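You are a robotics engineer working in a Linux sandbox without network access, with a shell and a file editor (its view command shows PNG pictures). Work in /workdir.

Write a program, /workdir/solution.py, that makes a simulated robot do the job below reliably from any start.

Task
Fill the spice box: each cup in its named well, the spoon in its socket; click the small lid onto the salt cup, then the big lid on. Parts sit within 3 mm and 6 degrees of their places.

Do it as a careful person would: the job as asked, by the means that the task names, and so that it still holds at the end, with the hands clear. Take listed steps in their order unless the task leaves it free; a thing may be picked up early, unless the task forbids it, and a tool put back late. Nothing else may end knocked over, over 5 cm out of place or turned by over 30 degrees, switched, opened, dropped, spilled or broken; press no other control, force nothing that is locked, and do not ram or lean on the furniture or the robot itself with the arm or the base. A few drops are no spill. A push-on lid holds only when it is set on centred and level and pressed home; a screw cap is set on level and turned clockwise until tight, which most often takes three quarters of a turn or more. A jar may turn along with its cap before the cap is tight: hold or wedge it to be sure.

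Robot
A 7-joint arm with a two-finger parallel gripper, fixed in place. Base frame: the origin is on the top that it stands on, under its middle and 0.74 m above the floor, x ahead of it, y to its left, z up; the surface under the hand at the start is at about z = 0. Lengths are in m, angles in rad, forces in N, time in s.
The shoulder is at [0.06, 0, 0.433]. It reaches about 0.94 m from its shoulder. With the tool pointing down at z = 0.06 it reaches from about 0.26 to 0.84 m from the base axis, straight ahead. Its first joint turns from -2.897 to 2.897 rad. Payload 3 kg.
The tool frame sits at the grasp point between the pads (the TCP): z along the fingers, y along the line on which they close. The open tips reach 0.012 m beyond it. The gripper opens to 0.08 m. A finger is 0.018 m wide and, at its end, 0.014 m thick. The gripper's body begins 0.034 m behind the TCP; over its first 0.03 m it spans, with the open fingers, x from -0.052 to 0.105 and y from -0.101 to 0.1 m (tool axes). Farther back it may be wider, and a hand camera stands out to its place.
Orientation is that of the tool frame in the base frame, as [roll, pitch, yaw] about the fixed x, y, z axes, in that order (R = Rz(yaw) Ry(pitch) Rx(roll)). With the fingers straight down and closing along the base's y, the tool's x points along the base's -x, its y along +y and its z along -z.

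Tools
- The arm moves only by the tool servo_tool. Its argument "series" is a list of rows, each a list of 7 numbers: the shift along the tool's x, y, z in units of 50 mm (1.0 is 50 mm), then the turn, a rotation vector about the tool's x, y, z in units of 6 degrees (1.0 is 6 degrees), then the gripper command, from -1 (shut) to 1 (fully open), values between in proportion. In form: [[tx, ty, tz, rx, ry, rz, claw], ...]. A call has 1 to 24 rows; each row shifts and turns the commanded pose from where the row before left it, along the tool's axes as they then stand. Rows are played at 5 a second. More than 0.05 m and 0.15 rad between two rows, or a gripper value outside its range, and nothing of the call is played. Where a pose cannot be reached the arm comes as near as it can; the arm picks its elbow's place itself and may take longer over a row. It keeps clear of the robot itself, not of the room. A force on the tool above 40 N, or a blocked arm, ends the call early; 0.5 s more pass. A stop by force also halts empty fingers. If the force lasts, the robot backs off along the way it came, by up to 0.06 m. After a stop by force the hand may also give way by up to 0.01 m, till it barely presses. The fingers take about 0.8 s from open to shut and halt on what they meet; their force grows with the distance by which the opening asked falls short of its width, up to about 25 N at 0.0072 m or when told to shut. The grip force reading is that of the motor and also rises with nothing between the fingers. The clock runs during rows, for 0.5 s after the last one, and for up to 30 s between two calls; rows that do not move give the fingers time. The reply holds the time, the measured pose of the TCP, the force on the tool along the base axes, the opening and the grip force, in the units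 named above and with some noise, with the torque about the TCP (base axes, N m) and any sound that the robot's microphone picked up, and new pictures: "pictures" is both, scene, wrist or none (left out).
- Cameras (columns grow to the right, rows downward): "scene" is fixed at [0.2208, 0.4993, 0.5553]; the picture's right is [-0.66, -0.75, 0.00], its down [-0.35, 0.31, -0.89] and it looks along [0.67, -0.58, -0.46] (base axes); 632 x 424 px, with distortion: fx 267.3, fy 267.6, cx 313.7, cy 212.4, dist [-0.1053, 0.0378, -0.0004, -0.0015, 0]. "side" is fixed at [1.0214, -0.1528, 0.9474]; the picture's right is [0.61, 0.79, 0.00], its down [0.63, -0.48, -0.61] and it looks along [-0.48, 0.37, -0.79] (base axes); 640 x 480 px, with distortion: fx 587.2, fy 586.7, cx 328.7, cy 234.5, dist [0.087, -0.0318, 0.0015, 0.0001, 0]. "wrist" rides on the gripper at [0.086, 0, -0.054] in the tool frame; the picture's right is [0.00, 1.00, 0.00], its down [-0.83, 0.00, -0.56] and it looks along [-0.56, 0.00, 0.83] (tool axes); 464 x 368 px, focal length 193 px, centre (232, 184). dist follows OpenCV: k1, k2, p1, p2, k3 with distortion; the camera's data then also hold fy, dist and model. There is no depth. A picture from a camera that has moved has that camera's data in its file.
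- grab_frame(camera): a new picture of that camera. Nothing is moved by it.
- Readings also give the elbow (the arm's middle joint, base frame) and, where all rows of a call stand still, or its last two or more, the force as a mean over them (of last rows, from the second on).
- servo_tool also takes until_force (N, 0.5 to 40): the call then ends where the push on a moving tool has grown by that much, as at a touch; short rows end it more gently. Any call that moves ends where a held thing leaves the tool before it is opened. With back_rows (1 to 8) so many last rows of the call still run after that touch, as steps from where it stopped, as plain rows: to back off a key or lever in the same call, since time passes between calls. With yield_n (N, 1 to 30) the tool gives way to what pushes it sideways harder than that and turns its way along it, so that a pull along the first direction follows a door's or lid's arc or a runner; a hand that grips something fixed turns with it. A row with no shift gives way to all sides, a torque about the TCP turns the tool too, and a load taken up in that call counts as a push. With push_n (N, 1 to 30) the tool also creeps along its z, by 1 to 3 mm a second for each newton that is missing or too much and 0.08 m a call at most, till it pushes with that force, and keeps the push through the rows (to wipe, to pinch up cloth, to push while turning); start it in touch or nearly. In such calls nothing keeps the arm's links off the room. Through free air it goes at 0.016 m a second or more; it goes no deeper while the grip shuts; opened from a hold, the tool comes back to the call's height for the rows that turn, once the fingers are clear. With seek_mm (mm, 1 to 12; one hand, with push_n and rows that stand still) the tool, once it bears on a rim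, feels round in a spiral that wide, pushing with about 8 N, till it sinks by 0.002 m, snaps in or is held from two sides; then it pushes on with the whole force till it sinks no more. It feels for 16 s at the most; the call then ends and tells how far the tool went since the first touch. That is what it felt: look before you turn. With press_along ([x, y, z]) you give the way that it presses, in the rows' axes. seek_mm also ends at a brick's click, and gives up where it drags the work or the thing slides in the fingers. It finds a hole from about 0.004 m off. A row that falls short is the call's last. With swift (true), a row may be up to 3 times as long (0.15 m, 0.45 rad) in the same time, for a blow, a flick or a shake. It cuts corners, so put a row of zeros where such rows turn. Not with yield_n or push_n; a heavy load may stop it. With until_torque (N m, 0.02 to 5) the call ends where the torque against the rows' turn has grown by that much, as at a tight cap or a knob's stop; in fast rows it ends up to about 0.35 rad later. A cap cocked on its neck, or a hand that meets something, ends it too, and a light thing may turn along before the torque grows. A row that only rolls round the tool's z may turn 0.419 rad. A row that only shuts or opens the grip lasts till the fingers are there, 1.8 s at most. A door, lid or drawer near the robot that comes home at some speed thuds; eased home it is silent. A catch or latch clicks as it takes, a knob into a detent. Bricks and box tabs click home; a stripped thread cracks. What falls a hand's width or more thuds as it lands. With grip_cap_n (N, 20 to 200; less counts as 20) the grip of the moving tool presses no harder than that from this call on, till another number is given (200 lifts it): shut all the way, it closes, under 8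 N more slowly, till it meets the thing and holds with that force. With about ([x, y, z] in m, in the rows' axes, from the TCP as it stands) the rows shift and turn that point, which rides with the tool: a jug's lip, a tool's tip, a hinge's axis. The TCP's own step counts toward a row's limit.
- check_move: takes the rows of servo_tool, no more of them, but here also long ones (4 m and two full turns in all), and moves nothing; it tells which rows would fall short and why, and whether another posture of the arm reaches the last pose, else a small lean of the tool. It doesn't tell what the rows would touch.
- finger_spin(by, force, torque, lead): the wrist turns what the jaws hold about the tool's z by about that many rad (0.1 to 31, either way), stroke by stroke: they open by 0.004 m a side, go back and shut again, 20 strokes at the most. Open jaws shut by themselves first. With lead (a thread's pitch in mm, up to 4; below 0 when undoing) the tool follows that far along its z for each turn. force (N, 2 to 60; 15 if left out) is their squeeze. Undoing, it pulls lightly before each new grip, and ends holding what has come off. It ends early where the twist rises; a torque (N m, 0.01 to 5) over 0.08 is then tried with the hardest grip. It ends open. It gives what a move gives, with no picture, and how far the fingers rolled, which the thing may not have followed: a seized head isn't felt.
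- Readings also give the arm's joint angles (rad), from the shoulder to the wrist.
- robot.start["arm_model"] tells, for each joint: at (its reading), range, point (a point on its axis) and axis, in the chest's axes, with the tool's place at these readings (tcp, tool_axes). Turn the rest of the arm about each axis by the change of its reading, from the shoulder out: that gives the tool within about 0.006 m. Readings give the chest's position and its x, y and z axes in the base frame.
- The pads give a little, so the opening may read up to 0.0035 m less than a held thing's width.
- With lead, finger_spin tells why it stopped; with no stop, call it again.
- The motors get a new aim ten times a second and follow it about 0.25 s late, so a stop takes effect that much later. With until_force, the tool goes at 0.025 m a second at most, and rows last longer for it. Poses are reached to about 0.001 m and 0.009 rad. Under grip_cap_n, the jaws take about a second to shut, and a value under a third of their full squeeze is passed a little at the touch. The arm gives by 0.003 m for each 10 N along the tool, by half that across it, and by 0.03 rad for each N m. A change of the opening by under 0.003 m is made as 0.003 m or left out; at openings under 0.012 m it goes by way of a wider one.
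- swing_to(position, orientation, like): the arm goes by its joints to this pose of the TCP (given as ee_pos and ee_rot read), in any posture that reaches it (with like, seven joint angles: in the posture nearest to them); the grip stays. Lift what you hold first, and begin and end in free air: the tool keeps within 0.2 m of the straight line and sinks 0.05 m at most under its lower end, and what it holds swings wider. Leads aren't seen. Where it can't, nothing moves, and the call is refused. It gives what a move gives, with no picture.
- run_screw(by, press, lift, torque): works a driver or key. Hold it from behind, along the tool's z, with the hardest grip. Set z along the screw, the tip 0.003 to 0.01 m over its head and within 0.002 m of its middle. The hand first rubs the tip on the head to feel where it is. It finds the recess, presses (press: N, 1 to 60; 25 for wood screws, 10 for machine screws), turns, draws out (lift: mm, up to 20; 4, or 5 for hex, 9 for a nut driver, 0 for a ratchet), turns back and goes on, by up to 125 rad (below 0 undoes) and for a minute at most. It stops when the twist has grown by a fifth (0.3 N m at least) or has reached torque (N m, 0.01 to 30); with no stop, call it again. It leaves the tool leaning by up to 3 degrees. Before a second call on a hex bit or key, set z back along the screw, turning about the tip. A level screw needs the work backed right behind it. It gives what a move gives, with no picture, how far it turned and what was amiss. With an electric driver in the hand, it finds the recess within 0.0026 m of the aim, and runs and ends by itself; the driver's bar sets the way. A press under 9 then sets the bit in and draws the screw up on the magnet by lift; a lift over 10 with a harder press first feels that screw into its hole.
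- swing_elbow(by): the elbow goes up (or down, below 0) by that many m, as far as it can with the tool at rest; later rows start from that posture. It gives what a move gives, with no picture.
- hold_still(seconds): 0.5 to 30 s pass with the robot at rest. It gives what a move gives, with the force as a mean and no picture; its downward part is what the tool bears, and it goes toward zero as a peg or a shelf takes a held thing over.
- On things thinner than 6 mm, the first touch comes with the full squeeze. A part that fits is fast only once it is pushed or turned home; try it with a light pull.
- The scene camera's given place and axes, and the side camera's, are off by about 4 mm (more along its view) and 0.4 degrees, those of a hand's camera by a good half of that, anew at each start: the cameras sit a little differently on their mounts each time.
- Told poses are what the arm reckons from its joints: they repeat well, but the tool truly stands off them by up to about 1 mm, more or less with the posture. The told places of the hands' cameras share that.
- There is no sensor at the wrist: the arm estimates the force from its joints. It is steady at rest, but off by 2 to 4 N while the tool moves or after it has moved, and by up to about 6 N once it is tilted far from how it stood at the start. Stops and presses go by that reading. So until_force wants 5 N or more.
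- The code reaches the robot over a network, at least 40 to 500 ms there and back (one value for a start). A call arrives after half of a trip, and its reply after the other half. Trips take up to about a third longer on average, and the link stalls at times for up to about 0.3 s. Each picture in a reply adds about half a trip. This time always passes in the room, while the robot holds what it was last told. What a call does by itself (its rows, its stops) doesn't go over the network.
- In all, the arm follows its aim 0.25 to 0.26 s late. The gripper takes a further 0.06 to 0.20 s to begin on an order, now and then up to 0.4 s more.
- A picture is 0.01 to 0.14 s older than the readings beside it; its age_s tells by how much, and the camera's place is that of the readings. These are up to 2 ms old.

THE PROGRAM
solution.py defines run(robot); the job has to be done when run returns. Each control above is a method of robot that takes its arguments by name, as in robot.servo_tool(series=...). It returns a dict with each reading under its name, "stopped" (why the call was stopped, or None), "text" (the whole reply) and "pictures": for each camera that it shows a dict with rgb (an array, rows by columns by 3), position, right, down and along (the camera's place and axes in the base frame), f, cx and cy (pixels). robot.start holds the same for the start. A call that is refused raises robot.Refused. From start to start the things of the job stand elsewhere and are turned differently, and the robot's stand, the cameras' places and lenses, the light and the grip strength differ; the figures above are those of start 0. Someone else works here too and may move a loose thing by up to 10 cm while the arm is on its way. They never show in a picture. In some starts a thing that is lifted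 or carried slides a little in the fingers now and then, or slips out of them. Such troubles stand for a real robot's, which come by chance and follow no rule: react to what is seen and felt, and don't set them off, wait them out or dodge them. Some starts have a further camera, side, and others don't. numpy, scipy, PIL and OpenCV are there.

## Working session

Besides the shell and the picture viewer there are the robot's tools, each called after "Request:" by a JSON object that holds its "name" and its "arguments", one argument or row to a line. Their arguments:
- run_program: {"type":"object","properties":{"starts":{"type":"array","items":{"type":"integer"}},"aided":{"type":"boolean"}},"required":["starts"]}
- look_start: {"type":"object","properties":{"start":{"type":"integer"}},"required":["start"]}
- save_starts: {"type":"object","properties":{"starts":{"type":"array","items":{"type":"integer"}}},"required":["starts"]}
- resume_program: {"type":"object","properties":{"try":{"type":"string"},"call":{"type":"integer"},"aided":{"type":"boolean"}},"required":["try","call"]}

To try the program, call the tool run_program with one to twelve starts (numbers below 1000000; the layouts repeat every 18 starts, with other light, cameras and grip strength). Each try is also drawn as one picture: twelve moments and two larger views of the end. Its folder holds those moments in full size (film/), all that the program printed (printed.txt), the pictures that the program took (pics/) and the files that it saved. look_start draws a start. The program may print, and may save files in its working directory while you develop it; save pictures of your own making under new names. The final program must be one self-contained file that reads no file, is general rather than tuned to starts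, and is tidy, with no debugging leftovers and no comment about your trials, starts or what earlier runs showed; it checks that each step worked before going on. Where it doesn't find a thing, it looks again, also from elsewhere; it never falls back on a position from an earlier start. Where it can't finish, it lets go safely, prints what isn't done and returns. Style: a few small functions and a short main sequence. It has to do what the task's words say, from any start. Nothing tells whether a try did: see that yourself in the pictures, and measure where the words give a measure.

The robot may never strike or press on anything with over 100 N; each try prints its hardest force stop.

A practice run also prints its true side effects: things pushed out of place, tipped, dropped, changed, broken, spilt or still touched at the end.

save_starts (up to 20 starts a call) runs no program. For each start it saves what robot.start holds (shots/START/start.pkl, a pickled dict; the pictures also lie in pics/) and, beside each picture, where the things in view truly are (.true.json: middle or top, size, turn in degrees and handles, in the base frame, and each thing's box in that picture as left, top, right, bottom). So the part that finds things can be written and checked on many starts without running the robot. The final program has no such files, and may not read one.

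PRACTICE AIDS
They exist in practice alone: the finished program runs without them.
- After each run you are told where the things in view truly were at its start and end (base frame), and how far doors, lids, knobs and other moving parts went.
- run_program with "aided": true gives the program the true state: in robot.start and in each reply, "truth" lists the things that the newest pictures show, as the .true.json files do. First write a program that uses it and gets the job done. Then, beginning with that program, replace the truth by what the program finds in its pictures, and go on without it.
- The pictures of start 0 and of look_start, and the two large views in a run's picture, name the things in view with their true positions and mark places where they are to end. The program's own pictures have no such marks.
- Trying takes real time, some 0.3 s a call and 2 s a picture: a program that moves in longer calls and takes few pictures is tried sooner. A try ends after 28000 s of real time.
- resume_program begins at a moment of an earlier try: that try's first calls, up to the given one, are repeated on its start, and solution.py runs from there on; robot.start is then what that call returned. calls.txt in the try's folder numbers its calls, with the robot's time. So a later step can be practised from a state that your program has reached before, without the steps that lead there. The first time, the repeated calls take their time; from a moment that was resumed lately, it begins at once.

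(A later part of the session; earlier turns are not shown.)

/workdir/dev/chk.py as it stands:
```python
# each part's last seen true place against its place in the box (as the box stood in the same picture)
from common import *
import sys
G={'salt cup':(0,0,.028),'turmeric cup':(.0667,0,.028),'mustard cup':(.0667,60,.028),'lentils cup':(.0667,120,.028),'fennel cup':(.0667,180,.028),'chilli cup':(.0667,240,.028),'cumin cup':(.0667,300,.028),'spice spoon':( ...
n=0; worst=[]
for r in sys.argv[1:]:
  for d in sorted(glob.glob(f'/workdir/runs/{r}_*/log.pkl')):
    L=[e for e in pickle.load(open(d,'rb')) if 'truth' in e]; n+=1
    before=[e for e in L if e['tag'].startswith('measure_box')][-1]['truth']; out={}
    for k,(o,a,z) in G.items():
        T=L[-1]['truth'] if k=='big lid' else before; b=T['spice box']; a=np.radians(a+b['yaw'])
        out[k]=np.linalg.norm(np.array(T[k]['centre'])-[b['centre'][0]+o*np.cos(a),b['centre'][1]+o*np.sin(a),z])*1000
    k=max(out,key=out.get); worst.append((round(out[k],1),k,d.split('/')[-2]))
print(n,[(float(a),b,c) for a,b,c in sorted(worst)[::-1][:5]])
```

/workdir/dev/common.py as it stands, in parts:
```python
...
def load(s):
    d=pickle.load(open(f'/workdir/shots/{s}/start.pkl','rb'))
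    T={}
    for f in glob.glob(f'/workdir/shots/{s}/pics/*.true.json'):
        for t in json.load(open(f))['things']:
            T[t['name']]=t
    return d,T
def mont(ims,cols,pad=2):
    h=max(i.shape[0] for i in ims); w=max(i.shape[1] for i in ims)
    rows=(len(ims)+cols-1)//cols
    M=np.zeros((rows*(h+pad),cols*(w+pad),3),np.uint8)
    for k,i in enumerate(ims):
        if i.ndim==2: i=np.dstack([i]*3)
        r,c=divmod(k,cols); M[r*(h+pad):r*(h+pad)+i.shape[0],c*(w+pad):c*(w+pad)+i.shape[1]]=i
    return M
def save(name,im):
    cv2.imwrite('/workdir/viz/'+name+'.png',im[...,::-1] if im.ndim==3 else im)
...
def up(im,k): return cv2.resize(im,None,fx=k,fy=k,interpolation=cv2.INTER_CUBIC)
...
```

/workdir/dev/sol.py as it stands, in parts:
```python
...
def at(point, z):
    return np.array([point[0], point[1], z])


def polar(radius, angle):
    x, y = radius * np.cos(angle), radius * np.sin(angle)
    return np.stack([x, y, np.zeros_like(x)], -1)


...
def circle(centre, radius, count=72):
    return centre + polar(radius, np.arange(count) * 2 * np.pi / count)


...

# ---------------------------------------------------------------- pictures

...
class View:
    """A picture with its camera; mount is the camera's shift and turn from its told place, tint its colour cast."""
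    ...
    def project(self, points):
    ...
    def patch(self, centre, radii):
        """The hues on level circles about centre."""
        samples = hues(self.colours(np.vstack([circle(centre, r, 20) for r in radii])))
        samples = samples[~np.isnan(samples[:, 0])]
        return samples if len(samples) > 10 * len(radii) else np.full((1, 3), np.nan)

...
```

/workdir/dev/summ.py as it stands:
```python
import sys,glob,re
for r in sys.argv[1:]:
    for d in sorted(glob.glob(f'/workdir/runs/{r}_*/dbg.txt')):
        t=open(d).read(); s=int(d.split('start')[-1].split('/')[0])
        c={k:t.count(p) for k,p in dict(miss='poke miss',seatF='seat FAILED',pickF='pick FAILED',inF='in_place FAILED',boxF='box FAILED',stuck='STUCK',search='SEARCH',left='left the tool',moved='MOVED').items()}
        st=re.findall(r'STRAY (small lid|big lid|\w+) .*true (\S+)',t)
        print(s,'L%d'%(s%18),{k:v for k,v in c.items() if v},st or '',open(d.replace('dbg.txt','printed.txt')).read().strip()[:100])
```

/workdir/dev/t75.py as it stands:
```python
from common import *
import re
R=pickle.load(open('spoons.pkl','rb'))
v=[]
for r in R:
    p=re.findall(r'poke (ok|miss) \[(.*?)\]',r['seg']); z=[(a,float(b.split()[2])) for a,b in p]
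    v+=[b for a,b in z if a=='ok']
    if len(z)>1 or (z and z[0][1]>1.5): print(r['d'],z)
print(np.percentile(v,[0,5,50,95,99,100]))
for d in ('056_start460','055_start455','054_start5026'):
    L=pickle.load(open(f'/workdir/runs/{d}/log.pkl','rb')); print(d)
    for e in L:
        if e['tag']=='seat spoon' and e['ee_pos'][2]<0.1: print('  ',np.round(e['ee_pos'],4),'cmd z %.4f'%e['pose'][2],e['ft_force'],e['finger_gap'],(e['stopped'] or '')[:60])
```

Request:
{"name": "run_program", "arguments": {
  "starts": [473,474,475,476,477,478,479,480,481,482,483,485],
  "aided": true
}}

```text
start 473: the program ran to its end; ended at 357 s after 179 calls; force stops 0; side effects: none; picture: runs/057_start473/film.png
truly, at the start (base frame, m): spice box middle [0.254, 0.505, 0.027], turned 95.0 degrees; salt cup middle [0.363, 0.11, 0.026], turned 90.0 degrees; turmeric cup middle [0.267, 0.28, 0.026], turned 90.0 degrees; mustard cup middle [0.363, 0.025, 0.026], turned 90.0 degrees; lentils cup middle [0.267, 0.195, 0.026], turned 90.0 degrees; fennel cup middle [0.267, 0.025, 0.026], turned 90.0 degrees; chilli cup middle [0.267, 0.11, 0.026], turned 90.0 degrees; cumin cup middle [0.363, 0.195, 0.026], turned 90.0 degrees; spice spoon middle [0.315, 0.33, 0.032], turned 90.0 degrees; small lid middle [0.365, 0.28, 0.015], turned 90.0 degrees; big lid middle [0.285, 0.781, 0.024], turned 93.0 degrees; blue tray middle [0.315, 0.165, 0.014], turned 90.0 degrees
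truly, at the end (base frame, m): spice box middle [0.254, 0.505, 0.027], turned 95.0 degrees; salt cup middle [0.253, 0.505, 0.028], turned 136.0 degrees; turmeric cup middle [0.248, 0.572, 0.028], turned 106.0 degrees; mustard cup middle [0.194, 0.533, 0.028], turned 160.0 degrees; lentils cup middle [0.199, 0.466, 0.028], turned 110.0 degrees; fennel cup middle [0.259, 0.437, 0.028], turned 86.0 degrees; chilli cup middle [0.315, 0.476, 0.028], turned 170.0 degrees; cumin cup middle [0.309, 0.543, 0.028], turned 120.0 degrees; spice spoon middle [0.169, 0.498, 0.034], turned 95.0 degrees; small lid middle [0.253, 0.505, 0.053], turned 115.0 degrees; big lid middle [0.254, 0.505, 0.068], turned -62.0 degrees; blue tray middle [0.315, 0.165, 0.014], turned 90.0 degrees

start 474: the program ran to its end; ended at 456 s after 199 calls; force stops 0; side effects: none; picture: runs/057_start474/film.png
truly, at the start (base frame, m): spice box middle [0.548, 0.282, 0.027], turned 50.0 degrees; salt cup middle [0.334, -0.037, 0.026], turned 45.0 degrees; turmeric cup middle [0.387, 0.151, 0.026], turned 45.0 degrees; mustard cup middle [0.274, -0.098, 0.026], turned 45.0 degrees; lentils cup middle [0.327, 0.091, 0.026], turned 45.0 degrees; fennel cup middle [0.206, -0.03, 0.026], turned 45.0 degrees; chilli cup middle [0.267, 0.03, 0.026], turned 45.0 degrees; cumin cup middle [0.395, 0.023, 0.026], turned 45.0 degrees; spice spoon middle [0.456, 0.152, 0.032], turned 45.0 degrees; small lid middle [0.456, 0.081, 0.015], turned 45.0 degrees; big lid middle [0.782, 0.448, 0.024], turned 36.0 degrees; blue tray middle [0.339, 0.035, 0.014], turned 45.0 degrees
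truly, at the end (base frame, m): spice box middle [0.547, 0.282, 0.027], turned 50.0 degrees; salt cup middle [0.547, 0.282, 0.028], turned 85.0 degrees; turmeric cup middle [0.59, 0.333, 0.028], turned 50.0 degrees; mustard cup middle [0.524, 0.344, 0.028], turned 50.0 degrees; lentils cup middle [0.48, 0.294, 0.028], turned 60.0 degrees; fennel cup middle [0.504, 0.23, 0.028], turned -75.0 degrees; chilli cup middle [0.57, 0.219, 0.028], turned 135.0 degrees; cumin cup middle [0.613, 0.27, 0.028], turned 65.0 degrees; spice spoon middle [0.48, 0.336, 0.034], turned 52.0 degrees; small lid middle [0.547, 0.282, 0.053], turned 65.0 degrees; big lid middle [0.547, 0.282, 0.068], turned -118.0 degrees; blue tray middle [0.339, 0.035, 0.014], turned 45.0 degrees

start 475: the program ran to its end; ended at 364 s after 189 calls; force stops 0; side effects: none; picture: runs/057_start475/film.png
truly, at the start (base frame, m): spice box middle [0.505, -0.258, 0.027], turned -1.0 degrees; salt cup middle [0.093, -0.358, 0.026], turned -2.0 degrees; turmeric cup middle [0.267, -0.269, 0.026], turned -2.0 degrees; mustard cup middle [0.008, -0.355, 0.026], turned -2.0 degrees; lentils cup middle [0.182, -0.266, 0.026], turned -2.0 degrees; fennel cup middle [0.012, -0.259, 0.026], turned -2.0 degrees; chilli cup middle [0.097, -0.262, 0.026], turned -2.0 degrees; cumin cup middle [0.178, -0.362, 0.026], turned -2.0 degrees; spice spoon middle [0.315, -0.319, 0.032], turned -2.0 degrees; small lid middle [0.263, -0.367, 0.015], turned -2.0 degrees; big lid middle [0.77, -0.272, 0.024], turned -9.0 degrees; blue tray middle [0.15, -0.312, 0.014], turned -2.0 degrees
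truly, at the end (base frame, m): spice box middle [0.505, -0.259, 0.027], turned -2.0 degrees; salt cup middle [0.505, -0.259, 0.028], turned 53.0 degrees; turmeric cup middle [0.572, -0.261, 0.028], turned 22.0 degrees; mustard cup middle [0.541, -0.202, 0.028], turned 73.0 degrees; lentils cup middle [0.473, -0.199, 0.028], turned 37.0 degrees; fennel cup middle [0.438, -0.258, 0.028], turned 62.0 degrees; chilli cup middle [0.47, -0.315, 0.028], turned 42.0 degrees; cumin cup middle [0.536, -0.318, 0.028], turned 37.0 degrees; spice spoon middle [0.508, -0.173, 0.034], turned -2.0 degrees; small lid middle [0.505, -0.259, 0.053], turned 27.0 degrees; big lid middle [0.505, -0.259, 0.068], turned -19.0 degrees; blue tray middle [0.15, -0.314, 0.014], turned -3.0 degrees

start 476: the program ran to its end; ended at 350 s after 192 calls; force stops 0; side effects: none; picture: runs/057_start476/film.png
truly, at the start (base frame, m): spice box middle [0.563, 0.141, 0.027], turned 41.0 degrees; salt cup middle [0.334, -0.179, 0.026], turned 45.0 degrees; turmeric cup middle [0.387, 0.009, 0.026], turned 45.0 degrees; mustard cup middle [0.274, -0.239, 0.026], turned 45.0 degrees; lentils cup middle [0.327, -0.051, 0.026], turned 45.0 degrees; fennel cup middle [0.207, -0.171, 0.026], turned 45.0 degrees; chilli cup middle [0.267, -0.111, 0.026], turned 45.0 degrees; cumin cup middle [0.395, -0.119, 0.026], turned 45.0 degrees; spice spoon middle [0.456, 0.011, 0.032], turned 45.0 degrees; small lid middle [0.456, -0.06, 0.015], turned 45.0 degrees; big lid middle [0.73, 0.324, 0.024], turned 47.0 degrees; blue tray middle [0.339, -0.106, 0.014], turned 45.0 degrees
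truly, at the end (base frame, m): spice box middle [0.563, 0.141, 0.027], turned 42.0 degrees; salt cup middle [0.563, 0.141, 0.028], turned 96.0 degrees; turmeric cup middle [0.613, 0.185, 0.028], turned 60.0 degrees; mustard cup middle [0.55, 0.207, 0.028], turned 116.0 degrees; lentils cup middle [0.499, 0.163, 0.028], turned 74.0 degrees; fennel cup middle [0.513, 0.096, 0.028], turned 89.0 degrees; chilli cup middle [0.577, 0.075, 0.028], turned 115.0 degrees; cumin cup middle [0.626, 0.12, 0.028], turned 84.0 degrees; spice spoon middle [0.506, 0.205, 0.034], turned 41.0 degrees; small lid middle [0.563, 0.141, 0.053], turned 70.0 degrees; big lid middle [0.563, 0.141, 0.068], turned 37.0 degrees; blue tray middle [0.34, -0.106, 0.014], turned 45.0 degrees

start 477: the program ran to its end; ended at 462 s after 203 calls; force stops 0; side effects: none; picture: runs/057_start477/film.png
truly, at the start (base frame, m): spice box middle [0.541, 0.244, 0.027], turned 51.0 degrees; salt cup middle [0.312, -0.117, 0.026], turned 39.0 degrees; turmeric cup middle [0.385, 0.064, 0.026], turned 39.0 degrees; mustard cup middle [0.245, -0.17, 0.026], turned 39.0 degrees; lentils cup middle [0.318, 0.011, 0.026], turned 39.0 degrees; fennel cup middle [0.185, -0.095, 0.026], turned 39.0 degrees; chilli cup middle [0.252, -0.042, 0.026], turned 39.0 degrees; cumin cup middle [0.378, -0.064, 0.026], turned 39.0 degrees; spice spoon middle [0.454, 0.058, 0.032], turned 39.0 degrees; small lid middle [0.446, -0.013, 0.015], turned 39.0 degrees; big lid middle [0.728, 0.422, 0.024], turned 45.0 degrees
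truly, at the end (base frame, m): spice box middle [0.537, 0.241, 0.027], turned 50.0 degrees; salt cup middle [0.537, 0.241, 0.028], turned 84.0 degrees; turmeric cup middle [0.581, 0.293, 0.028], turned 58.0 degrees; mustard cup middle [0.515, 0.304, 0.028], turned 125.0 degrees; lentils cup middle [0.471, 0.253, 0.028], turned 68.0 degrees; fennel cup middle [0.494, 0.189, 0.028], turned 73.0 degrees; chilli cup middle [0.559, 0.178, 0.028], turned 128.0 degrees; cumin cup middle [0.603, 0.229, 0.028], turned 72.0 degrees; spice spoon middle [0.471, 0.297, 0.034], turned 48.0 degrees; small lid middle [0.537, 0.241, 0.053], turned 68.0 degrees; big lid middle [0.537, 0.241, 0.068], turned 38.0 degrees; blue tray middle [0.325, -0.045, 0.014], turned 39.0 degrees

start 478: the program ran to its end; ended at 497 s after 227 calls; force stops 0; side effects: none; picture: runs/057_start478/film.png
truly, at the start (base frame, m): spice box middle [0.557, 0.141, 0.027], turned 46.0 degrees; salt cup middle [0.334, -0.179, 0.026], turned 45.0 degrees; turmeric cup middle [0.387, 0.009, 0.026], turned 45.0 degrees; mustard cup middle [0.274, -0.239, 0.026], turned 45.0 degrees; lentils cup middle [0.327, -0.051, 0.026], turned 45.0 degrees; fennel cup middle [0.207, -0.171, 0.026], turned 45.0 degrees; chilli cup middle [0.267, -0.111, 0.026], turned 45.0 degrees; cumin cup middle [0.395, -0.119, 0.026], turned 45.0 degrees; spice spoon middle [0.456, 0.011, 0.032], turned 45.0 degrees; small lid middle [0.456, -0.06, 0.015], turned 45.0 degrees; big lid middle [0.795, 0.31, 0.024], turned 26.0 degrees; blue tray middle [0.339, -0.106, 0.014], turned 45.0 degrees
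truly, at the end (base frame, m): spice box middle [0.554, 0.14, 0.027], turned 46.0 degrees; salt cup middle [0.554, 0.14, 0.028], turned 95.0 degrees; turmeric cup middle [0.6, 0.188, 0.028], turned 59.0 degrees; mustard cup middle [0.535, 0.204, 0.028], turned 115.0 degrees; lentils cup middle [0.488, 0.156, 0.028], turned 71.0 degrees; fennel cup middle [0.507, 0.091, 0.028], turned 93.0 degrees; chilli cup middle [0.573, 0.076, 0.028], turned 120.0 degrees; cumin cup middle [0.619, 0.124, 0.028], turned 88.0 degrees; spice spoon middle [0.491, 0.2, 0.034], turned 46.0 degrees; small lid middle [0.554, 0.14, 0.053], turned 70.0 degrees; big lid middle [0.554, 0.14, 0.068], turned 31.0 degrees; blue tray middle [0.34, -0.106, 0.014], turned 45.0 degrees

start 479: the program ran to its end; ended at 474 s after 232 calls; force stops 0; side effects: none; picture: runs/057_start479/film.png
truly, at the start (base frame, m): spice box middle [0.523, 0.313, 0.027], turned 49.0 degrees; salt cup middle [0.334, -0.037, 0.026], turned 45.0 degrees; turmeric cup middle [0.387, 0.151, 0.026], turned 45.0 degrees; mustard cup middle [0.274, -0.098, 0.026], turned 45.0 degrees; lentils cup middle [0.327, 0.091, 0.026], turned 45.0 degrees; fennel cup middle [0.206, -0.03, 0.026], turned 45.0 degrees; chilli cup middle [0.267, 0.03, 0.026], turned 45.0 degrees; cumin cup middle [0.395, 0.023, 0.026], turned 45.0 degrees; spice spoon middle [0.456, 0.152, 0.032], turned 45.0 degrees; small lid middle [0.456, 0.081, 0.015], turned 45.0 degrees; big lid middle [0.734, 0.476, 0.024], turned 46.0 degrees; blue tray middle [0.339, 0.035, 0.014], turned 45.0 degrees
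truly, at the end (base frame, m): spice box middle [0.523, 0.313, 0.027], turned 49.0 degrees; salt cup middle [0.523, 0.313, 0.028], turned 85.0 degrees; turmeric cup middle [0.567, 0.363, 0.028], turned 54.0 degrees; mustard cup middle [0.502, 0.376, 0.028], turned 50.0 degrees; lentils cup middle [0.457, 0.325, 0.028], turned 65.0 degrees; fennel cup middle [0.478, 0.262, 0.028], turned -70.0 degrees; chilli cup middle [0.545, 0.249, 0.028], turned 130.0 degrees; cumin cup middle [0.588, 0.3, 0.028], turned 70.0 degrees; spice spoon middle [0.458, 0.369, 0.034], turned 49.0 degrees; small lid middle [0.523, 0.313, 0.053], turned 71.0 degrees; big lid middle [0.523, 0.313, 0.068], turned -98.0 degrees; blue tray middle [0.339, 0.035, 0.014], turned 45.0 degrees

start 480: the program ran to its end; ended at 577 s after 232 calls; force stops 0; side effects: none; picture: runs/057_start480/film.png
truly, at the start (base frame, m): spice box middle [0.316, 0.278, 0.027], turned -159.0 degrees; salt cup middle [0.724, 0.356, 0.026], turned 174.0 degrees; turmeric cup middle [0.545, 0.277, 0.026], turned 174.0 degrees; mustard cup middle [0.808, 0.347, 0.026], turned 174.0 degrees; lentils cup middle [0.629, 0.269, 0.026], turned 174.0 degrees; fennel cup middle [0.799, 0.252, 0.026], turned 174.0 degrees; chilli cup middle [0.714, 0.26, 0.026], turned 174.0 degrees; cumin cup middle [0.639, 0.364, 0.026], turned 174.0 degrees; spice spoon middle [0.5, 0.33, 0.032], turned 174.0 degrees; small lid middle [0.555, 0.375, 0.015], turned 174.0 degrees; big lid middle [0.023, 0.31, 0.024], turned 173.0 degrees
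truly, at the end (base frame, m): spice box middle [0.316, 0.277, 0.027], turned -159.0 degrees; salt cup middle [0.317, 0.277, 0.028], turned -166.0 degrees; turmeric cup middle [0.254, 0.253, 0.028], turned -161.0 degrees; mustard cup middle [0.305, 0.21, 0.028], turned 54.0 degrees; lentils cup middle [0.367, 0.234, 0.028], turned 177.0 degrees; fennel cup middle [0.378, 0.3, 0.028], turned -161.0 degrees; chilli cup middle [0.326, 0.343, 0.028], turned -156.0 degrees; cumin cup middle [0.264, 0.319, 0.028], turned -161.0 degrees; spice spoon middle [0.347, 0.197, 0.034], turned -159.0 degrees; small lid middle [0.317, 0.277, 0.053], turned -176.0 degrees; big lid middle [0.316, 0.277, 0.068], turned -7.0 degrees; blue tray middle [0.664, 0.313, 0.014], turned 174.0 degrees

start 481: the program ran to its end; ended at 360 s after 177 calls; force stops 0; side effects: none; picture: runs/057_start481/film.png
truly, at the start (base frame, m): spice box middle [0.334, 0.306, 0.027], turned -176.0 degrees; salt cup middle [0.72, 0.372, 0.026], turned -175.0 degrees; turmeric cup middle [0.559, 0.262, 0.026], turned -175.0 degrees; mustard cup middle [0.804, 0.38, 0.026], turned -175.0 degrees; lentils cup middle [0.644, 0.269, 0.026], turned -175.0 degrees; fennel cup middle [0.813, 0.285, 0.026], turned -175.0 degrees; chilli cup middle [0.728, 0.277, 0.026], turned -175.0 degrees; cumin cup middle [0.635, 0.365, 0.026], turned -175.0 degrees; spice spoon middle [0.505, 0.305, 0.032], turned -175.0 degrees; small lid middle [0.55, 0.359, 0.015], turned -175.0 degrees; big lid middle [0.06, 0.293, 0.024], turned 173.0 degrees; blue tray middle [0.669, 0.32, 0.014], turned -175.0 degrees
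truly, at the end (base frame, m): spice box middle [0.332, 0.306, 0.027], turned -177.0 degrees; salt cup middle [0.332, 0.305, 0.028], turned -155.0 degrees; turmeric cup middle [0.266, 0.302, 0.028], turned -145.0 degrees; mustard cup middle [0.302, 0.245, 0.028], turned 46.0 degrees; lentils cup middle [0.369, 0.249, 0.028], turned -160.0 degrees; fennel cup middle [0.4, 0.31, 0.028], turned -175.0 degrees; chilli cup middle [0.362, 0.366, 0.028], turned -144.0 degrees; cumin cup middle [0.295, 0.362, 0.028], turned -135.0 degrees; spice spoon middle [0.338, 0.22, 0.034], turned -176.0 degrees; small lid middle [0.332, 0.305, 0.053], turned -164.0 degrees; big lid middle [0.332, 0.306, 0.068], turned -17.0 degrees; blue tray middle [0.669, 0.32, 0.014], turned -175.0 degrees

start 482: the program ran to its end; ended at 338 s after 184 calls; force stops 0; side effects: none; picture: runs/057_start482/film.png
truly, at the start (base frame, m): spice box middle [0.558, -0.258, 0.027], turned -3.0 degrees; salt cup middle [0.183, -0.306, 0.026], turned -3.0 degrees; turmeric cup middle [0.358, -0.22, 0.026], turned -3.0 degrees; mustard cup middle [0.098, -0.301, 0.026], turned -3.0 degrees; lentils cup middle [0.273, -0.215, 0.026], turned -3.0 degrees; fennel cup middle [0.103, -0.206, 0.026], turned -3.0 degrees; chilli cup middle [0.188, -0.21, 0.026], turned -3.0 degrees; cumin cup middle [0.267, -0.311, 0.026], turned -3.0 degrees; spice spoon middle [0.405, -0.271, 0.032], turned -3.0 degrees; small lid middle [0.352, -0.318, 0.015], turned -3.0 degrees; big lid middle [0.852, -0.262, 0.024], turned 6.0 degrees; blue tray middle [0.24, -0.261, 0.014], turned -3.0 degrees
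truly, at the end (base frame, m): spice box middle [0.557, -0.258, 0.027], turned -3.0 degrees; salt cup middle [0.557, -0.258, 0.028], turned 36.0 degrees; turmeric cup middle [0.625, -0.262, 0.028], turned 5.0 degrees; mustard cup middle [0.594, -0.202, 0.028], turned 57.0 degrees; lentils cup middle [0.527, -0.198, 0.028], turned -40.0 degrees; fennel cup middle [0.49, -0.254, 0.028], turned 47.0 degrees; chilli cup middle [0.521, -0.313, 0.028], turned 52.0 degrees; cumin cup middle [0.588, -0.318, 0.028], turned 22.0 degrees; spice spoon middle [0.562, -0.172, 0.034], turned -3.0 degrees; small lid middle [0.557, -0.258, 0.053], turned 16.0 degrees; big lid middle [0.557, -0.258, 0.068], turned -164.0 degrees; blue tray middle [0.24, -0.262, 0.014], turned -3.0 degrees

start 483: the program ran to its end; ended at 316 s after 174 calls; force stops 0; side effects: none; picture: runs/057_start483/film.png
truly, at the start (base frame, m): spice box middle [0.26, 0.492, 0.027], turned 91.0 degrees; salt cup middle [0.363, 0.11, 0.026], turned 90.0 degrees; turmeric cup middle [0.267, 0.28, 0.026], turned 90.0 degrees; mustard cup middle [0.363, 0.025, 0.026], turned 90.0 degrees; lentils cup middle [0.267, 0.195, 0.026], turned 90.0 degrees; fennel cup middle [0.267, 0.025, 0.026], turned 90.0 degrees; chilli cup middle [0.267, 0.11, 0.026], turned 90.0 degrees; cumin cup middle [0.363, 0.195, 0.026], turned 90.0 degrees; spice spoon middle [0.315, 0.33, 0.032], turned 90.0 degrees; small lid middle [0.365, 0.28, 0.015], turned 90.0 degrees; big lid middle [0.288, 0.76, 0.024], turned 106.0 degrees
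truly, at the end (base frame, m): spice box middle [0.26, 0.492, 0.027], turned 91.0 degrees; salt cup middle [0.259, 0.492, 0.028], turned 140.0 degrees; turmeric cup middle [0.258, 0.559, 0.028], turned 105.0 degrees; mustard cup middle [0.201, 0.523, 0.028], turned 160.0 degrees; lentils cup middle [0.202, 0.456, 0.028], turned 105.0 degrees; fennel cup middle [0.261, 0.424, 0.028], turned 169.0 degrees; chilli cup middle [0.319, 0.459, 0.028], turned 170.0 degrees; cumin cup middle [0.316, 0.526, 0.028], turned 134.0 degrees; spice spoon middle [0.174, 0.49, 0.034], turned 92.0 degrees; small lid middle [0.259, 0.492, 0.053], turned 115.0 degrees; big lid middle [0.26, 0.492, 0.068], turned 100.0 degrees; blue tray middle [0.315, 0.165, 0.014], turned 90.0 degrees

start 485: the program ran to its end; ended at 522 s after 240 calls; force stops 0; side effects: none; picture: runs/057_start485/film.png
truly, at the start (base frame, m): spice box middle [0.257, -0.519, 0.027], turned -40.0 degrees; salt cup middle [-0.073, -0.299, 0.026], turned -45.0 degrees; turmeric cup middle [0.115, -0.351, 0.026], turned -45.0 degrees; mustard cup middle [-0.133, -0.239, 0.026], turned -45.0 degrees; lentils cup middle [0.055, -0.291, 0.026], turned -45.0 degrees; fennel cup middle [-0.065, -0.171, 0.026], turned -45.0 degrees; chilli cup middle [-0.005, -0.231, 0.026], turned -45.0 degrees; cumin cup middle [-0.013, -0.359, 0.026], turned -45.0 degrees; spice spoon middle [0.117, -0.421, 0.032], turned -45.0 degrees; small lid middle [0.046, -0.421, 0.015], turned -45.0 degrees; big lid middle [0.424, -0.734, 0.024], turned -32.0 degrees; blue tray middle [0.0, -0.304, 0.014], turned -45.0 degrees
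truly, at the end (base frame, m): spice box middle [0.256, -0.518, 0.027], turned -40.0 degrees; salt cup middle [0.255, -0.517, 0.028], turned -56.0 degrees; turmeric cup middle [0.307, -0.562, 0.028], turned -32.0 degrees; mustard cup middle [0.318, -0.495, 0.028], turned 20.0 degrees; lentils cup middle [0.267, -0.451, 0.028], turned -19.0 degrees; fennel cup middle [0.204, -0.474, 0.028], turned 9.0 degrees; chilli cup middle [0.192, -0.54, 0.028], turned -90.0 degrees; cumin cup middle [0.244, -0.583, 0.028], turned -7.0 degrees; spice spoon middle [0.311, -0.452, 0.034], turned -40.0 degrees; small lid middle [0.255, -0.517, 0.053], turned -21.0 degrees; big lid middle [0.256, -0.518, 0.068], turned 178.0 degrees; blue tray middle [0.0, -0.304, 0.014], turned -45.0 degrees
```

```bash
cd /workdir/dev; cp sol.py ../solution.py; python3 chk.py 057; python3 summ.py 057; python3 t70.py >/dev/null; python3 t75.py | grep 057; cmp sol.py sol_v15.py && python3 -m pyflakes ../solution.py 2>&1 | head -3; grep -n -E "open\(|pickle|truth|print" ../solution.py
```

```text
12 [(2.0, 'chilli cup', '057_start476'), (1.9, 'chilli cup', '057_start473'), (1.8, 'chilli cup', '057_start474'), (1.7, 'chilli cup', '057_start483'), (1.6, 'mustard cup', '057_start478')]
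473 L5 {'pickF': 1, 'moved': 2}  
474 L6 {'search': 2, 'moved': 1}  
475 L7 {'miss': 7}  
476 L8 {'miss': 8}  
477 L9 {'miss': 6, 'search': 2}  
478 L10 {'miss': 2, 'pickF': 1, 'left': 2, 'moved': 1} [('turmeric', '0'), ('lentils', '0')] 
479 L11 {'pickF': 1, 'search': 1, 'moved': 5}  
480 L12 {'miss': 8, 'seatF': 1, 'left': 1, 'moved': 1} [('lentils', '0')] 
481 L13 {'miss': 1, 'inF': 1, 'search': 1}  
482 L14 {'miss': 1, 'pickF': 1, 'moved': 1}  
483 L15 {'miss': 2}  
485 L17 {'miss': 12, 'seatF': 2, 'pickF': 1, 'moved': 2}  
python3.13: No module named pyflakes
1127:        print(f"Stopped: {trouble}. Not in place: {', '.join(left)}.")
```

```bash
cd /workdir; for f in runs/04[0-9]*/dbg.txt runs/05*/dbg.txt; do grep -q FORCED $f && continue; grep -q "in_place FAILED" $f && { echo -n "${f#runs/}: "; grep -E -B1 -A2 "in_place FAILED" $f | grep -E "in_place|seat|box" | sed 's/^ *[0-9.]* *//' | cut -c1-62 | tr '\n' '|'; echo; }; done
```

```text
040_start337/dbg.txt: box ok [0.3316 0.3049] 184.04 err [-0.4 -0.1] sup 0.84|in_place FAILED sup 0.84 [0.339, 0.22, 0.034] 0|box ok [0.3319 0.3046] 183.83 err [-0.1 -0.4] sup 0.94|in_place ok sup 0.94 [0.339, 0.22, 0.034] 0|
056_start463/dbg.txt: box ok [0.3333 0.3055] 183.50 err [ 0.3 -0.5] sup 0.93|in_place FAILED sup 0.93 [0.338, 0.221, 0.034] 0|box ok [0.3335 0.3053] 183.43 err [ 0.5 -0.7] sup 0.98|in_place ok sup 0.98 [0.338, 0.221, 0.034] 0|
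057_start481/dbg.txt: box ok [0.3322 0.3045] 183.35 err [-0.8 -0.5] sup 0.79|in_place FAILED sup 0.79 [0.338, 0.219, 0.034] 0|box ok [0.3327 0.3039] 183.15 err [-0.3 -1.1] sup 0.92|in_place ok sup 0.92 [0.338, 0.219, 0.034] 0|
```

```bash
cd /workdir/dev; cat > t76.py <<'E'
from common import *
import sol
vals=[];ims=[]
for d in sorted(glob.glob('/workdir/runs/0[45]*/log.pkl')):
    L=pickle.load(open(d,'rb')); V=[]
    for e in L:
        if e['tag'].startswith('seen_in_place spoon') and e.get('pictures') and 'spice spoon' in e['truth']:
            v=sol.View(e['pictures']['wrist'],e['mount'],235); b=e['where']['box']; p=np.array([*b[:2],0.03])+sol.polar(0.0857,e['yaw']+e['angles']['spoon'])
            x=np.percentile(v.patch(sol.at(p,0.048),(0.001,0.003))[:,1],70); V.append(round(float(x),2))
            if x<0.62 or len(V)>1:
                u,w=v.project(sol.at(p,0.048)).round().astype(int); im=up(e['pictures']['wrist']['rgb'][w-20:w+20,u-20:u+20],5).copy(); cv2.circle(im,(102,102),15,(0,255,0),1); cv2.putText(im,d.split('start')[1][:4]+' %.2f'%x,(2,14),0,0.5,(255,255,0),1); ims.append(im)
    if V: vals.append(V)
print(np.percentile([v[0] for v in vals],[0,2,5,25,50,100]),[v for v in vals if len(v)>1])
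save('a',mont(ims[:14],7))
E
python3 t76.py
```

```text
[0.35  0.396 0.44  0.85  0.95  1.33 ] [[0.42, 1.16], [0.42, 1.17], [0.44, 1.02], [0.45, 1.15], [0.35, 1.24], [0.36, 1.25]]
```

View /workdir/viz/a.png

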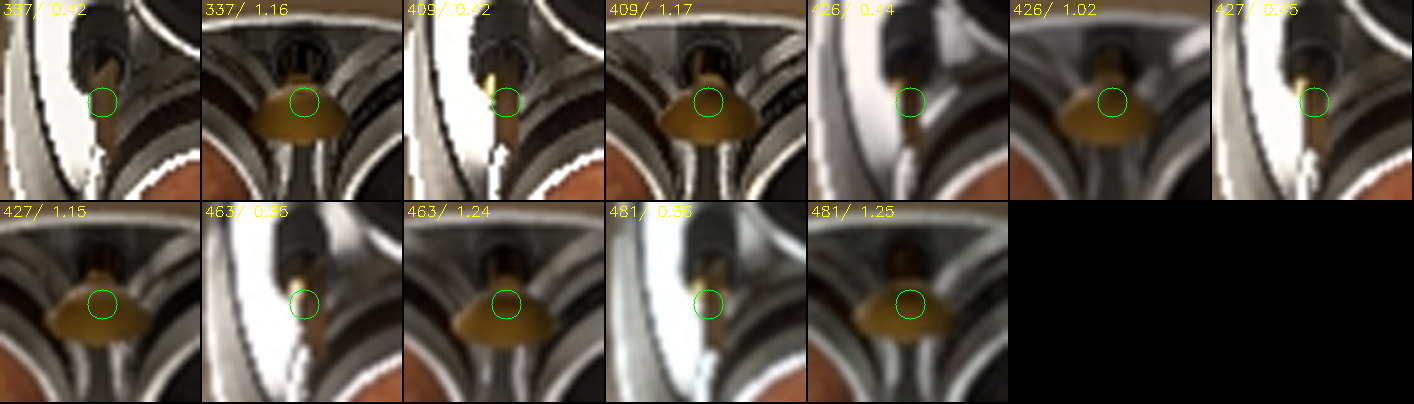

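Request:
{"name": "run_program", "arguments": {
  "starts": [6006,6007,6008,6009,6010,6011,6012,6013],
  "aided": false
}}

```text
start 6006: the program ran to its end; ended at 370 s after 175 calls; force stops 0; side effects: none; picture: runs/058_start6006/film.png
truly, at the start (base frame, m): spice box middle [0.316, 0.278, 0.027], turned -159.0 degrees; salt cup middle [0.724, 0.356, 0.026], turned 174.0 degrees; turmeric cup middle [0.545, 0.277, 0.026], turned 174.0 degrees; mustard cup middle [0.808, 0.347, 0.026], turned 174.0 degrees; lentils cup middle [0.629, 0.269, 0.026], turned 174.0 degrees; fennel cup middle [0.799, 0.252, 0.026], turned 174.0 degrees; chilli cup middle [0.714, 0.26, 0.026], turned 174.0 degrees; cumin cup middle [0.639, 0.364, 0.026], turned 174.0 degrees; spice spoon middle [0.5, 0.33, 0.032], turned 174.0 degrees; small lid middle [0.555, 0.375, 0.015], turned 174.0 degrees; big lid middle [0.023, 0.31, 0.024], turned 173.0 degrees
truly, at the end (base frame, m): spice box middle [0.316, 0.278, 0.027], turned -159.0 degrees; salt cup middle [0.315, 0.278, 0.028], turned -166.0 degrees; turmeric cup middle [0.253, 0.253, 0.028], turned -161.0 degrees; mustard cup middle [0.306, 0.211, 0.028], turned 55.0 degrees; lentils cup middle [0.368, 0.236, 0.028], turned 177.0 degrees; fennel cup middle [0.379, 0.303, 0.028], turned -165.0 degrees; chilli cup middle [0.326, 0.344, 0.028], turned -155.0 degrees; cumin cup middle [0.263, 0.32, 0.028], turned -160.0 degrees; spice spoon middle [0.348, 0.198, 0.034], turned -158.0 degrees; small lid middle [0.315, 0.278, 0.053], turned -176.0 degrees; big lid middle [0.316, 0.278, 0.068], turned -6.0 degrees; blue tray middle [0.664, 0.314, 0.014], turned 174.0 degrees

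start 6007: the program ran to its end; ended at 353 s after 180 calls; force stops 0; side effects: none; picture: runs/058_start6007/film.png
truly, at the start (base frame, m): spice box middle [0.334, 0.306, 0.027], turned -176.0 degrees; salt cup middle [0.72, 0.372, 0.026], turned -175.0 degrees; turmeric cup middle [0.559, 0.262, 0.026], turned -175.0 degrees; mustard cup middle [0.804, 0.38, 0.026], turned -175.0 degrees; lentils cup middle [0.644, 0.269, 0.026], turned -175.0 degrees; fennel cup middle [0.813, 0.285, 0.026], turned -175.0 degrees; chilli cup middle [0.728, 0.277, 0.026], turned -175.0 degrees; cumin cup middle [0.635, 0.365, 0.026], turned -175.0 degrees; spice spoon middle [0.505, 0.305, 0.032], turned -175.0 degrees; small lid middle [0.55, 0.359, 0.015], turned -175.0 degrees; big lid middle [0.06, 0.293, 0.024], turned 173.0 degrees; blue tray middle [0.669, 0.32, 0.014], turned -175.0 degrees
truly, at the end (base frame, m): spice box middle [0.333, 0.306, 0.027], turned -176.0 degrees; salt cup middle [0.333, 0.306, 0.028], turned -154.0 degrees; turmeric cup middle [0.266, 0.302, 0.028], turned -145.0 degrees; mustard cup middle [0.303, 0.245, 0.028], turned 46.0 degrees; lentils cup middle [0.37, 0.25, 0.028], turned -159.0 degrees; fennel cup middle [0.4, 0.31, 0.028], turned -180.0 degrees; chilli cup middle [0.362, 0.367, 0.028], turned -144.0 degrees; cumin cup middle [0.297, 0.362, 0.028], turned -130.0 degrees; spice spoon middle [0.339, 0.221, 0.034], turned -176.0 degrees; small lid middle [0.333, 0.306, 0.053], turned -165.0 degrees; big lid middle [0.333, 0.306, 0.068], turned -22.0 degrees; blue tray middle [0.669, 0.321, 0.014], turned -175.0 degrees

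start 6008: the program ran to its end; ended at 312 s after 170 calls; force stops 0; side effects: none; picture: runs/058_start6008/film.png
truly, at the start (base frame, m): spice box middle [0.558, -0.258, 0.027], turned -3.0 degrees; salt cup middle [0.183, -0.306, 0.026], turned -3.0 degrees; turmeric cup middle [0.358, -0.22, 0.026], turned -3.0 degrees; mustard cup middle [0.098, -0.301, 0.026], turned -3.0 degrees; lentils cup middle [0.273, -0.215, 0.026], turned -3.0 degrees; fennel cup middle [0.103, -0.206, 0.026], turned -3.0 degrees; chilli cup middle [0.188, -0.21, 0.026], turned -3.0 degrees; cumin cup middle [0.268, -0.311, 0.026], turned -3.0 degrees; spice spoon middle [0.405, -0.271, 0.032], turned -3.0 degrees; small lid middle [0.352, -0.318, 0.015], turned -3.0 degrees; big lid middle [0.852, -0.262, 0.024], turned 6.0 degrees; blue tray middle [0.24, -0.261, 0.014], turned -3.0 degrees
truly, at the end (base frame, m): spice box middle [0.557, -0.257, 0.027], turned -3.0 degrees; salt cup middle [0.557, -0.256, 0.028], turned 36.0 degrees; turmeric cup middle [0.624, -0.26, 0.028], turned 7.0 degrees; mustard cup middle [0.594, -0.201, 0.028], turned 57.0 degrees; lentils cup middle [0.526, -0.197, 0.028], turned 21.0 degrees; fennel cup middle [0.489, -0.254, 0.028], turned 43.0 degrees; chilli cup middle [0.52, -0.313, 0.028], turned 52.0 degrees; cumin cup middle [0.587, -0.316, 0.028], turned 22.0 degrees; spice spoon middle [0.561, -0.171, 0.034], turned -3.0 degrees; small lid middle [0.557, -0.256, 0.053], turned 17.0 degrees; big lid middle [0.557, -0.257, 0.068], turned -163.0 degrees; blue tray middle [0.24, -0.261, 0.014], turned -3.0 degrees

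start 6009: the program ran to its end; ended at 360 s after 173 calls; force stops 1, the hardest at 40 N; side effects: none; picture: runs/058_start6009/film.png
truly, at the start (base frame, m): spice box middle [0.26, 0.492, 0.027], turned 91.0 degrees; salt cup middle [0.363, 0.11, 0.026], turned 90.0 degrees; turmeric cup middle [0.267, 0.28, 0.026], turned 90.0 degrees; mustard cup middle [0.363, 0.025, 0.026], turned 90.0 degrees; lentils cup middle [0.267, 0.195, 0.026], turned 90.0 degrees; fennel cup middle [0.267, 0.025, 0.026], turned 90.0 degrees; chilli cup middle [0.267, 0.11, 0.026], turned 90.0 degrees; cumin cup middle [0.363, 0.195, 0.026], turned 90.0 degrees; spice spoon middle [0.315, 0.33, 0.032], turned 90.0 degrees; small lid middle [0.365, 0.28, 0.015], turned 90.0 degrees; big lid middle [0.289, 0.76, 0.024], turned 106.0 degrees; blue tray middle [0.315, 0.165, 0.014], turned 90.0 degrees
truly, at the end (base frame, m): spice box middle [0.26, 0.492, 0.027], turned 91.0 degrees; salt cup middle [0.261, 0.492, 0.028], turned 140.0 degrees; turmeric cup middle [0.259, 0.558, 0.028], turned 104.0 degrees; mustard cup middle [0.201, 0.524, 0.028], turned 161.0 degrees; lentils cup middle [0.204, 0.457, 0.028], turned 105.0 degrees; fennel cup middle [0.262, 0.424, 0.028], turned 169.0 degrees; chilli cup middle [0.32, 0.459, 0.028], turned 170.0 degrees; cumin cup middle [0.317, 0.526, 0.028], turned 120.0 degrees; spice spoon middle [0.175, 0.489, 0.034], turned 91.0 degrees; small lid middle [0.261, 0.492, 0.053], turned 114.0 degrees; big lid middle [0.26, 0.492, 0.068], turned 101.0 degrees; blue tray middle [0.316, 0.165, 0.014], turned 90.0 degrees

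start 6010: the program ran to its end; ended at 378 s after 203 calls; force stops 0; side effects: none; picture: runs/058_start6010/film.png
truly, at the start (base frame, m): spice box middle [0.544, 0.225, 0.027], turned 38.0 degrees; salt cup middle [0.324, -0.12, 0.026], turned 47.0 degrees; turmeric cup middle [0.371, 0.07, 0.026], turned 47.0 degrees; mustard cup middle [0.266, -0.182, 0.026], turned 47.0 degrees; lentils cup middle [0.312, 0.008, 0.026], turned 47.0 degrees; fennel cup middle [0.196, -0.116, 0.026], turned 47.0 degrees; chilli cup middle [0.254, -0.054, 0.026], turned 47.0 degrees; cumin cup middle [0.382, -0.058, 0.026], turned 47.0 degrees; spice spoon middle [0.44, 0.074, 0.032], turned 47.0 degrees; small lid middle [0.442, 0.003, 0.015], turned 47.0 degrees; big lid middle [0.753, 0.406, 0.024], turned 43.0 degrees; blue tray middle [0.327, -0.047, 0.014], turned 47.0 degrees
truly, at the end (base frame, m): spice box middle [0.493, 0.243, 0.027], turned 38.0 degrees; salt cup middle [0.493, 0.244, 0.028], turned 102.0 degrees; turmeric cup middle [0.546, 0.285, 0.028], turned 66.0 degrees; mustard cup middle [0.483, 0.309, 0.028], turned 126.0 degrees; lentils cup middle [0.431, 0.268, 0.028], turned 81.0 degrees; fennel cup middle [0.44, 0.202, 0.028], turned 91.0 degrees; chilli cup middle [0.502, 0.176, 0.028], turned 116.0 degrees; cumin cup middle [0.556, 0.219, 0.028], turned 81.0 degrees; spice spoon middle [0.441, 0.311, 0.034], turned 38.0 degrees; small lid middle [0.493, 0.244, 0.053], turned 77.0 degrees; big lid middle [0.493, 0.243, 0.068], turned 42.0 degrees; blue tray middle [0.327, -0.047, 0.014], turned 47.0 degrees

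start 6011: the program ran to its end; ended at 339 s after 171 calls; force stops 0; side effects: none; picture: runs/058_start6011/film.png
truly, at the start (base frame, m): spice box middle [0.257, -0.519, 0.027], turned -40.0 degrees; salt cup middle [-0.073, -0.299, 0.026], turned -45.0 degrees; turmeric cup middle [0.115, -0.351, 0.026], turned -45.0 degrees; mustard cup middle [-0.133, -0.239, 0.026], turned -45.0 degrees; lentils cup middle [0.055, -0.291, 0.026], turned -45.0 degrees; fennel cup middle [-0.065, -0.171, 0.026], turned -45.0 degrees; chilli cup middle [-0.005, -0.231, 0.026], turned -45.0 degrees; cumin cup middle [-0.013, -0.359, 0.026], turned -45.0 degrees; spice spoon middle [0.117, -0.421, 0.032], turned -45.0 degrees; small lid middle [0.046, -0.421, 0.015], turned -45.0 degrees; big lid middle [0.424, -0.734, 0.024], turned -32.0 degrees
truly, at the end (base frame, m): spice box middle [0.257, -0.518, 0.027], turned -40.0 degrees; salt cup middle [0.258, -0.519, 0.028], turned 0.0 degrees; turmeric cup middle [0.309, -0.561, 0.028], turned -31.0 degrees; mustard cup middle [0.32, -0.496, 0.028], turned 22.0 degrees; lentils cup middle [0.269, -0.452, 0.028], turned -19.0 degrees; fennel cup middle [0.206, -0.475, 0.028], turned 10.0 degrees; chilli cup middle [0.194, -0.542, 0.028], turned -101.0 degrees; cumin cup middle [0.245, -0.584, 0.028], turned -7.0 degrees; spice spoon middle [0.313, -0.453, 0.034], turned -39.0 degrees; small lid middle [0.258, -0.519, 0.053], turned -20.0 degrees; big lid middle [0.257, -0.518, 0.068], turned 177.0 degrees; blue tray middle [0.0, -0.304, 0.014], turned -45.0 degrees

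start 6012: the program ran to its end; ended at 396 s after 188 calls; force stops 0; side effects: none; picture: runs/058_start6012/film.png
truly, at the start (base frame, m): spice box middle [0.553, 0.28, 0.027], turned 46.0 degrees; salt cup middle [0.37, -0.073, 0.026], turned 45.0 degrees; turmeric cup middle [0.422, 0.115, 0.026], turned 45.0 degrees; mustard cup middle [0.31, -0.133, 0.026], turned 45.0 degrees; lentils cup middle [0.362, 0.055, 0.026], turned 45.0 degrees; fennel cup middle [0.242, -0.065, 0.026], turned 45.0 degrees; chilli cup middle [0.302, -0.005, 0.026], turned 45.0 degrees; cumin cup middle [0.43, -0.013, 0.026], turned 45.0 degrees; spice spoon middle [0.491, 0.117, 0.032], turned 45.0 degrees; small lid middle [0.491, 0.046, 0.015], turned 45.0 degrees; big lid middle [0.813, 0.408, 0.024], turned 33.0 degrees
truly, at the end (base frame, m): spice box middle [0.553, 0.28, 0.027], turned 46.0 degrees; salt cup middle [0.553, 0.28, 0.028], turned 89.0 degrees; turmeric cup middle [0.599, 0.329, 0.028], turned 60.0 degrees; mustard cup middle [0.535, 0.344, 0.028], turned 110.0 degrees; lentils cup middle [0.487, 0.297, 0.028], turned 70.0 degrees; fennel cup middle [0.506, 0.232, 0.028], turned 110.0 degrees; chilli cup middle [0.572, 0.216, 0.028], turned 112.0 degrees; cumin cup middle [0.618, 0.264, 0.028], turned 70.0 degrees; spice spoon middle [0.491, 0.34, 0.034], turned 48.0 degrees; small lid middle [0.553, 0.28, 0.053], turned 70.0 degrees; big lid middle [0.553, 0.28, 0.068], turned -126.0 degrees; blue tray middle [0.375, 0.0, 0.014], turned 45.0 degrees

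start 6013: the program ran to its end; ended at 469 s after 196 calls; force stops 0; side effects: none; picture: runs/058_start6013/film.png
truly, at the start (base frame, m): spice box middle [0.28, 0.496, 0.027], turned 81.0 degrees; salt cup middle [0.363, 0.11, 0.026], turned 90.0 degrees; turmeric cup middle [0.267, 0.28, 0.026], turned 90.0 degrees; mustard cup middle [0.363, 0.025, 0.026], turned 90.0 degrees; lentils cup middle [0.267, 0.195, 0.026], turned 90.0 degrees; fennel cup middle [0.267, 0.025, 0.026], turned 90.0 degrees; chilli cup middle [0.267, 0.11, 0.026], turned 90.0 degrees; cumin cup middle [0.363, 0.195, 0.026], turned 90.0 degrees; spice spoon middle [0.315, 0.33, 0.032], turned 90.0 degrees; small lid middle [0.365, 0.28, 0.015], turned 90.0 degrees; big lid middle [0.276, 0.784, 0.024], turned 92.0 degrees
truly, at the end (base frame, m): spice box middle [0.28, 0.495, 0.027], turned 80.0 degrees; salt cup middle [0.279, 0.495, 0.028], turned 135.0 degrees; turmeric cup middle [0.291, 0.562, 0.028], turned 104.0 degrees; mustard cup middle [0.228, 0.538, 0.028], turned 155.0 degrees; lentils cup middle [0.216, 0.472, 0.028], turned 95.0 degrees; fennel cup middle [0.269, 0.429, 0.028], turned 159.0 degrees; chilli cup middle [0.332, 0.452, 0.028], turned 155.0 degrees; cumin cup middle [0.342, 0.519, 0.028], turned 119.0 degrees; spice spoon middle [0.195, 0.509, 0.034], turned 80.0 degrees; small lid middle [0.279, 0.495, 0.053], turned 115.0 degrees; big lid middle [0.28, 0.495, 0.068], turned 97.0 degrees; blue tray middle [0.315, 0.165, 0.014], turned 90.0 degrees
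```

```bash
cd /workdir; cat > dev/gaps.py <<'E'
import sys,glob,json,os,numpy as np
for d in sorted(sum((glob.glob(f'/workdir/runs/{r}_*') for r in sys.argv[1:]),[])):
    L=[l.split() for l in open(d+'/calls.txt')]; t=np.array([float(l[1]) for l in L])
    print(os.path.basename(d),'long waits at',[(int(t[i]),round(float(t[i+1]-t[i]),1)) for i in range(len(t)-1) if t[i+1]-t[i]>9],[' '.join(l) for l in L if len(l)>4][:3])
E
python3 dev/gaps.py 058; cat runs/058_start6009/printed.txt; ls runs/058_start6009/pics | grep wrist.png | cut -c1-3 | tr '\n' ' '; awk '{printf "%s ", $2}' runs/058_start6009/calls.txt
```

```text
058_start6006 long waits at [] []
058_start6007 long waits at [] []
058_start6008 long waits at [] []
058_start6009 long waits at [] []
058_start6010 long waits at [] []
058_start6011 long waits at [] []
058_start6012 long waits at [] []
058_start6013 long waits at [(142, 17.5), (180, 19.4)] []
000 004 007 010 013 015 018 022 025 033 041 044 052 059 063 071 078 081 088 095 098 106 113 115 124 134 136 143 150 152 154 157 164 170 172 179 187 189 191 193 196 209 0.2 0.6 4.7 5.8 7.8 8.8 12.7 13.7 17.8 18.8 20.7 21.6 25.6 26.6 33.5 36.1 37.0 43.1 44.1 46.7 49.5 51.2 53.2 56.5 57.5 60.1 62.3 63.9 65.3 67.3 68.3 74.3 75.3 77.9 80.7 82.3 84.3 87.5 88.5 91.1 93.2 94.3 95.8 97.8 98.8 104.2 105.2 107.6 110.5 112.2 114.2 118.0 118.9 121.5 123.6 124.8 126.2 128.2 129.2 135.0 136.0 138.4 141.2 142.9 144.9 149.4 150.4 153.0 155.1 156.8 158.2 160.1 161.1 166.5 167.5 169.9 172.5 174.1 176.1 179.9 180.8 183.5 185.6 186.8 188.1 190.2 191.1 196.5 197.5 199.9 202.7 204.6 206.6 212.2 213.5 214.5 217.1 218.8 219.9 220.9 223.0 224.2 225.6 227.6 228.6 234.7 235.6 237.9 240.4 242.3 244.3 248.9 249.8 252.4 254.5 255.7 257.1 259.1 260.1 262.6 263.6 265.1 266.1 267.9 268.9 272.2 274.6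 276.0 277.8 280.7 281.8 283.5 285.5 287.2 288.4 290.0 291.0 294.5 295.5 297.9 301.2 302.6 304.8 307.9 308.9 310.8 312.9 314.5 315.7 316.9 318.7 319.6 322.7 323.7 325.2 326.2 329.7 330.6 334.0 335.1 337.6 340.4 341.8 343.8 346.9 348.5 350.5 352.3 354.6 355.8 357.6 358.6 359.7 
```

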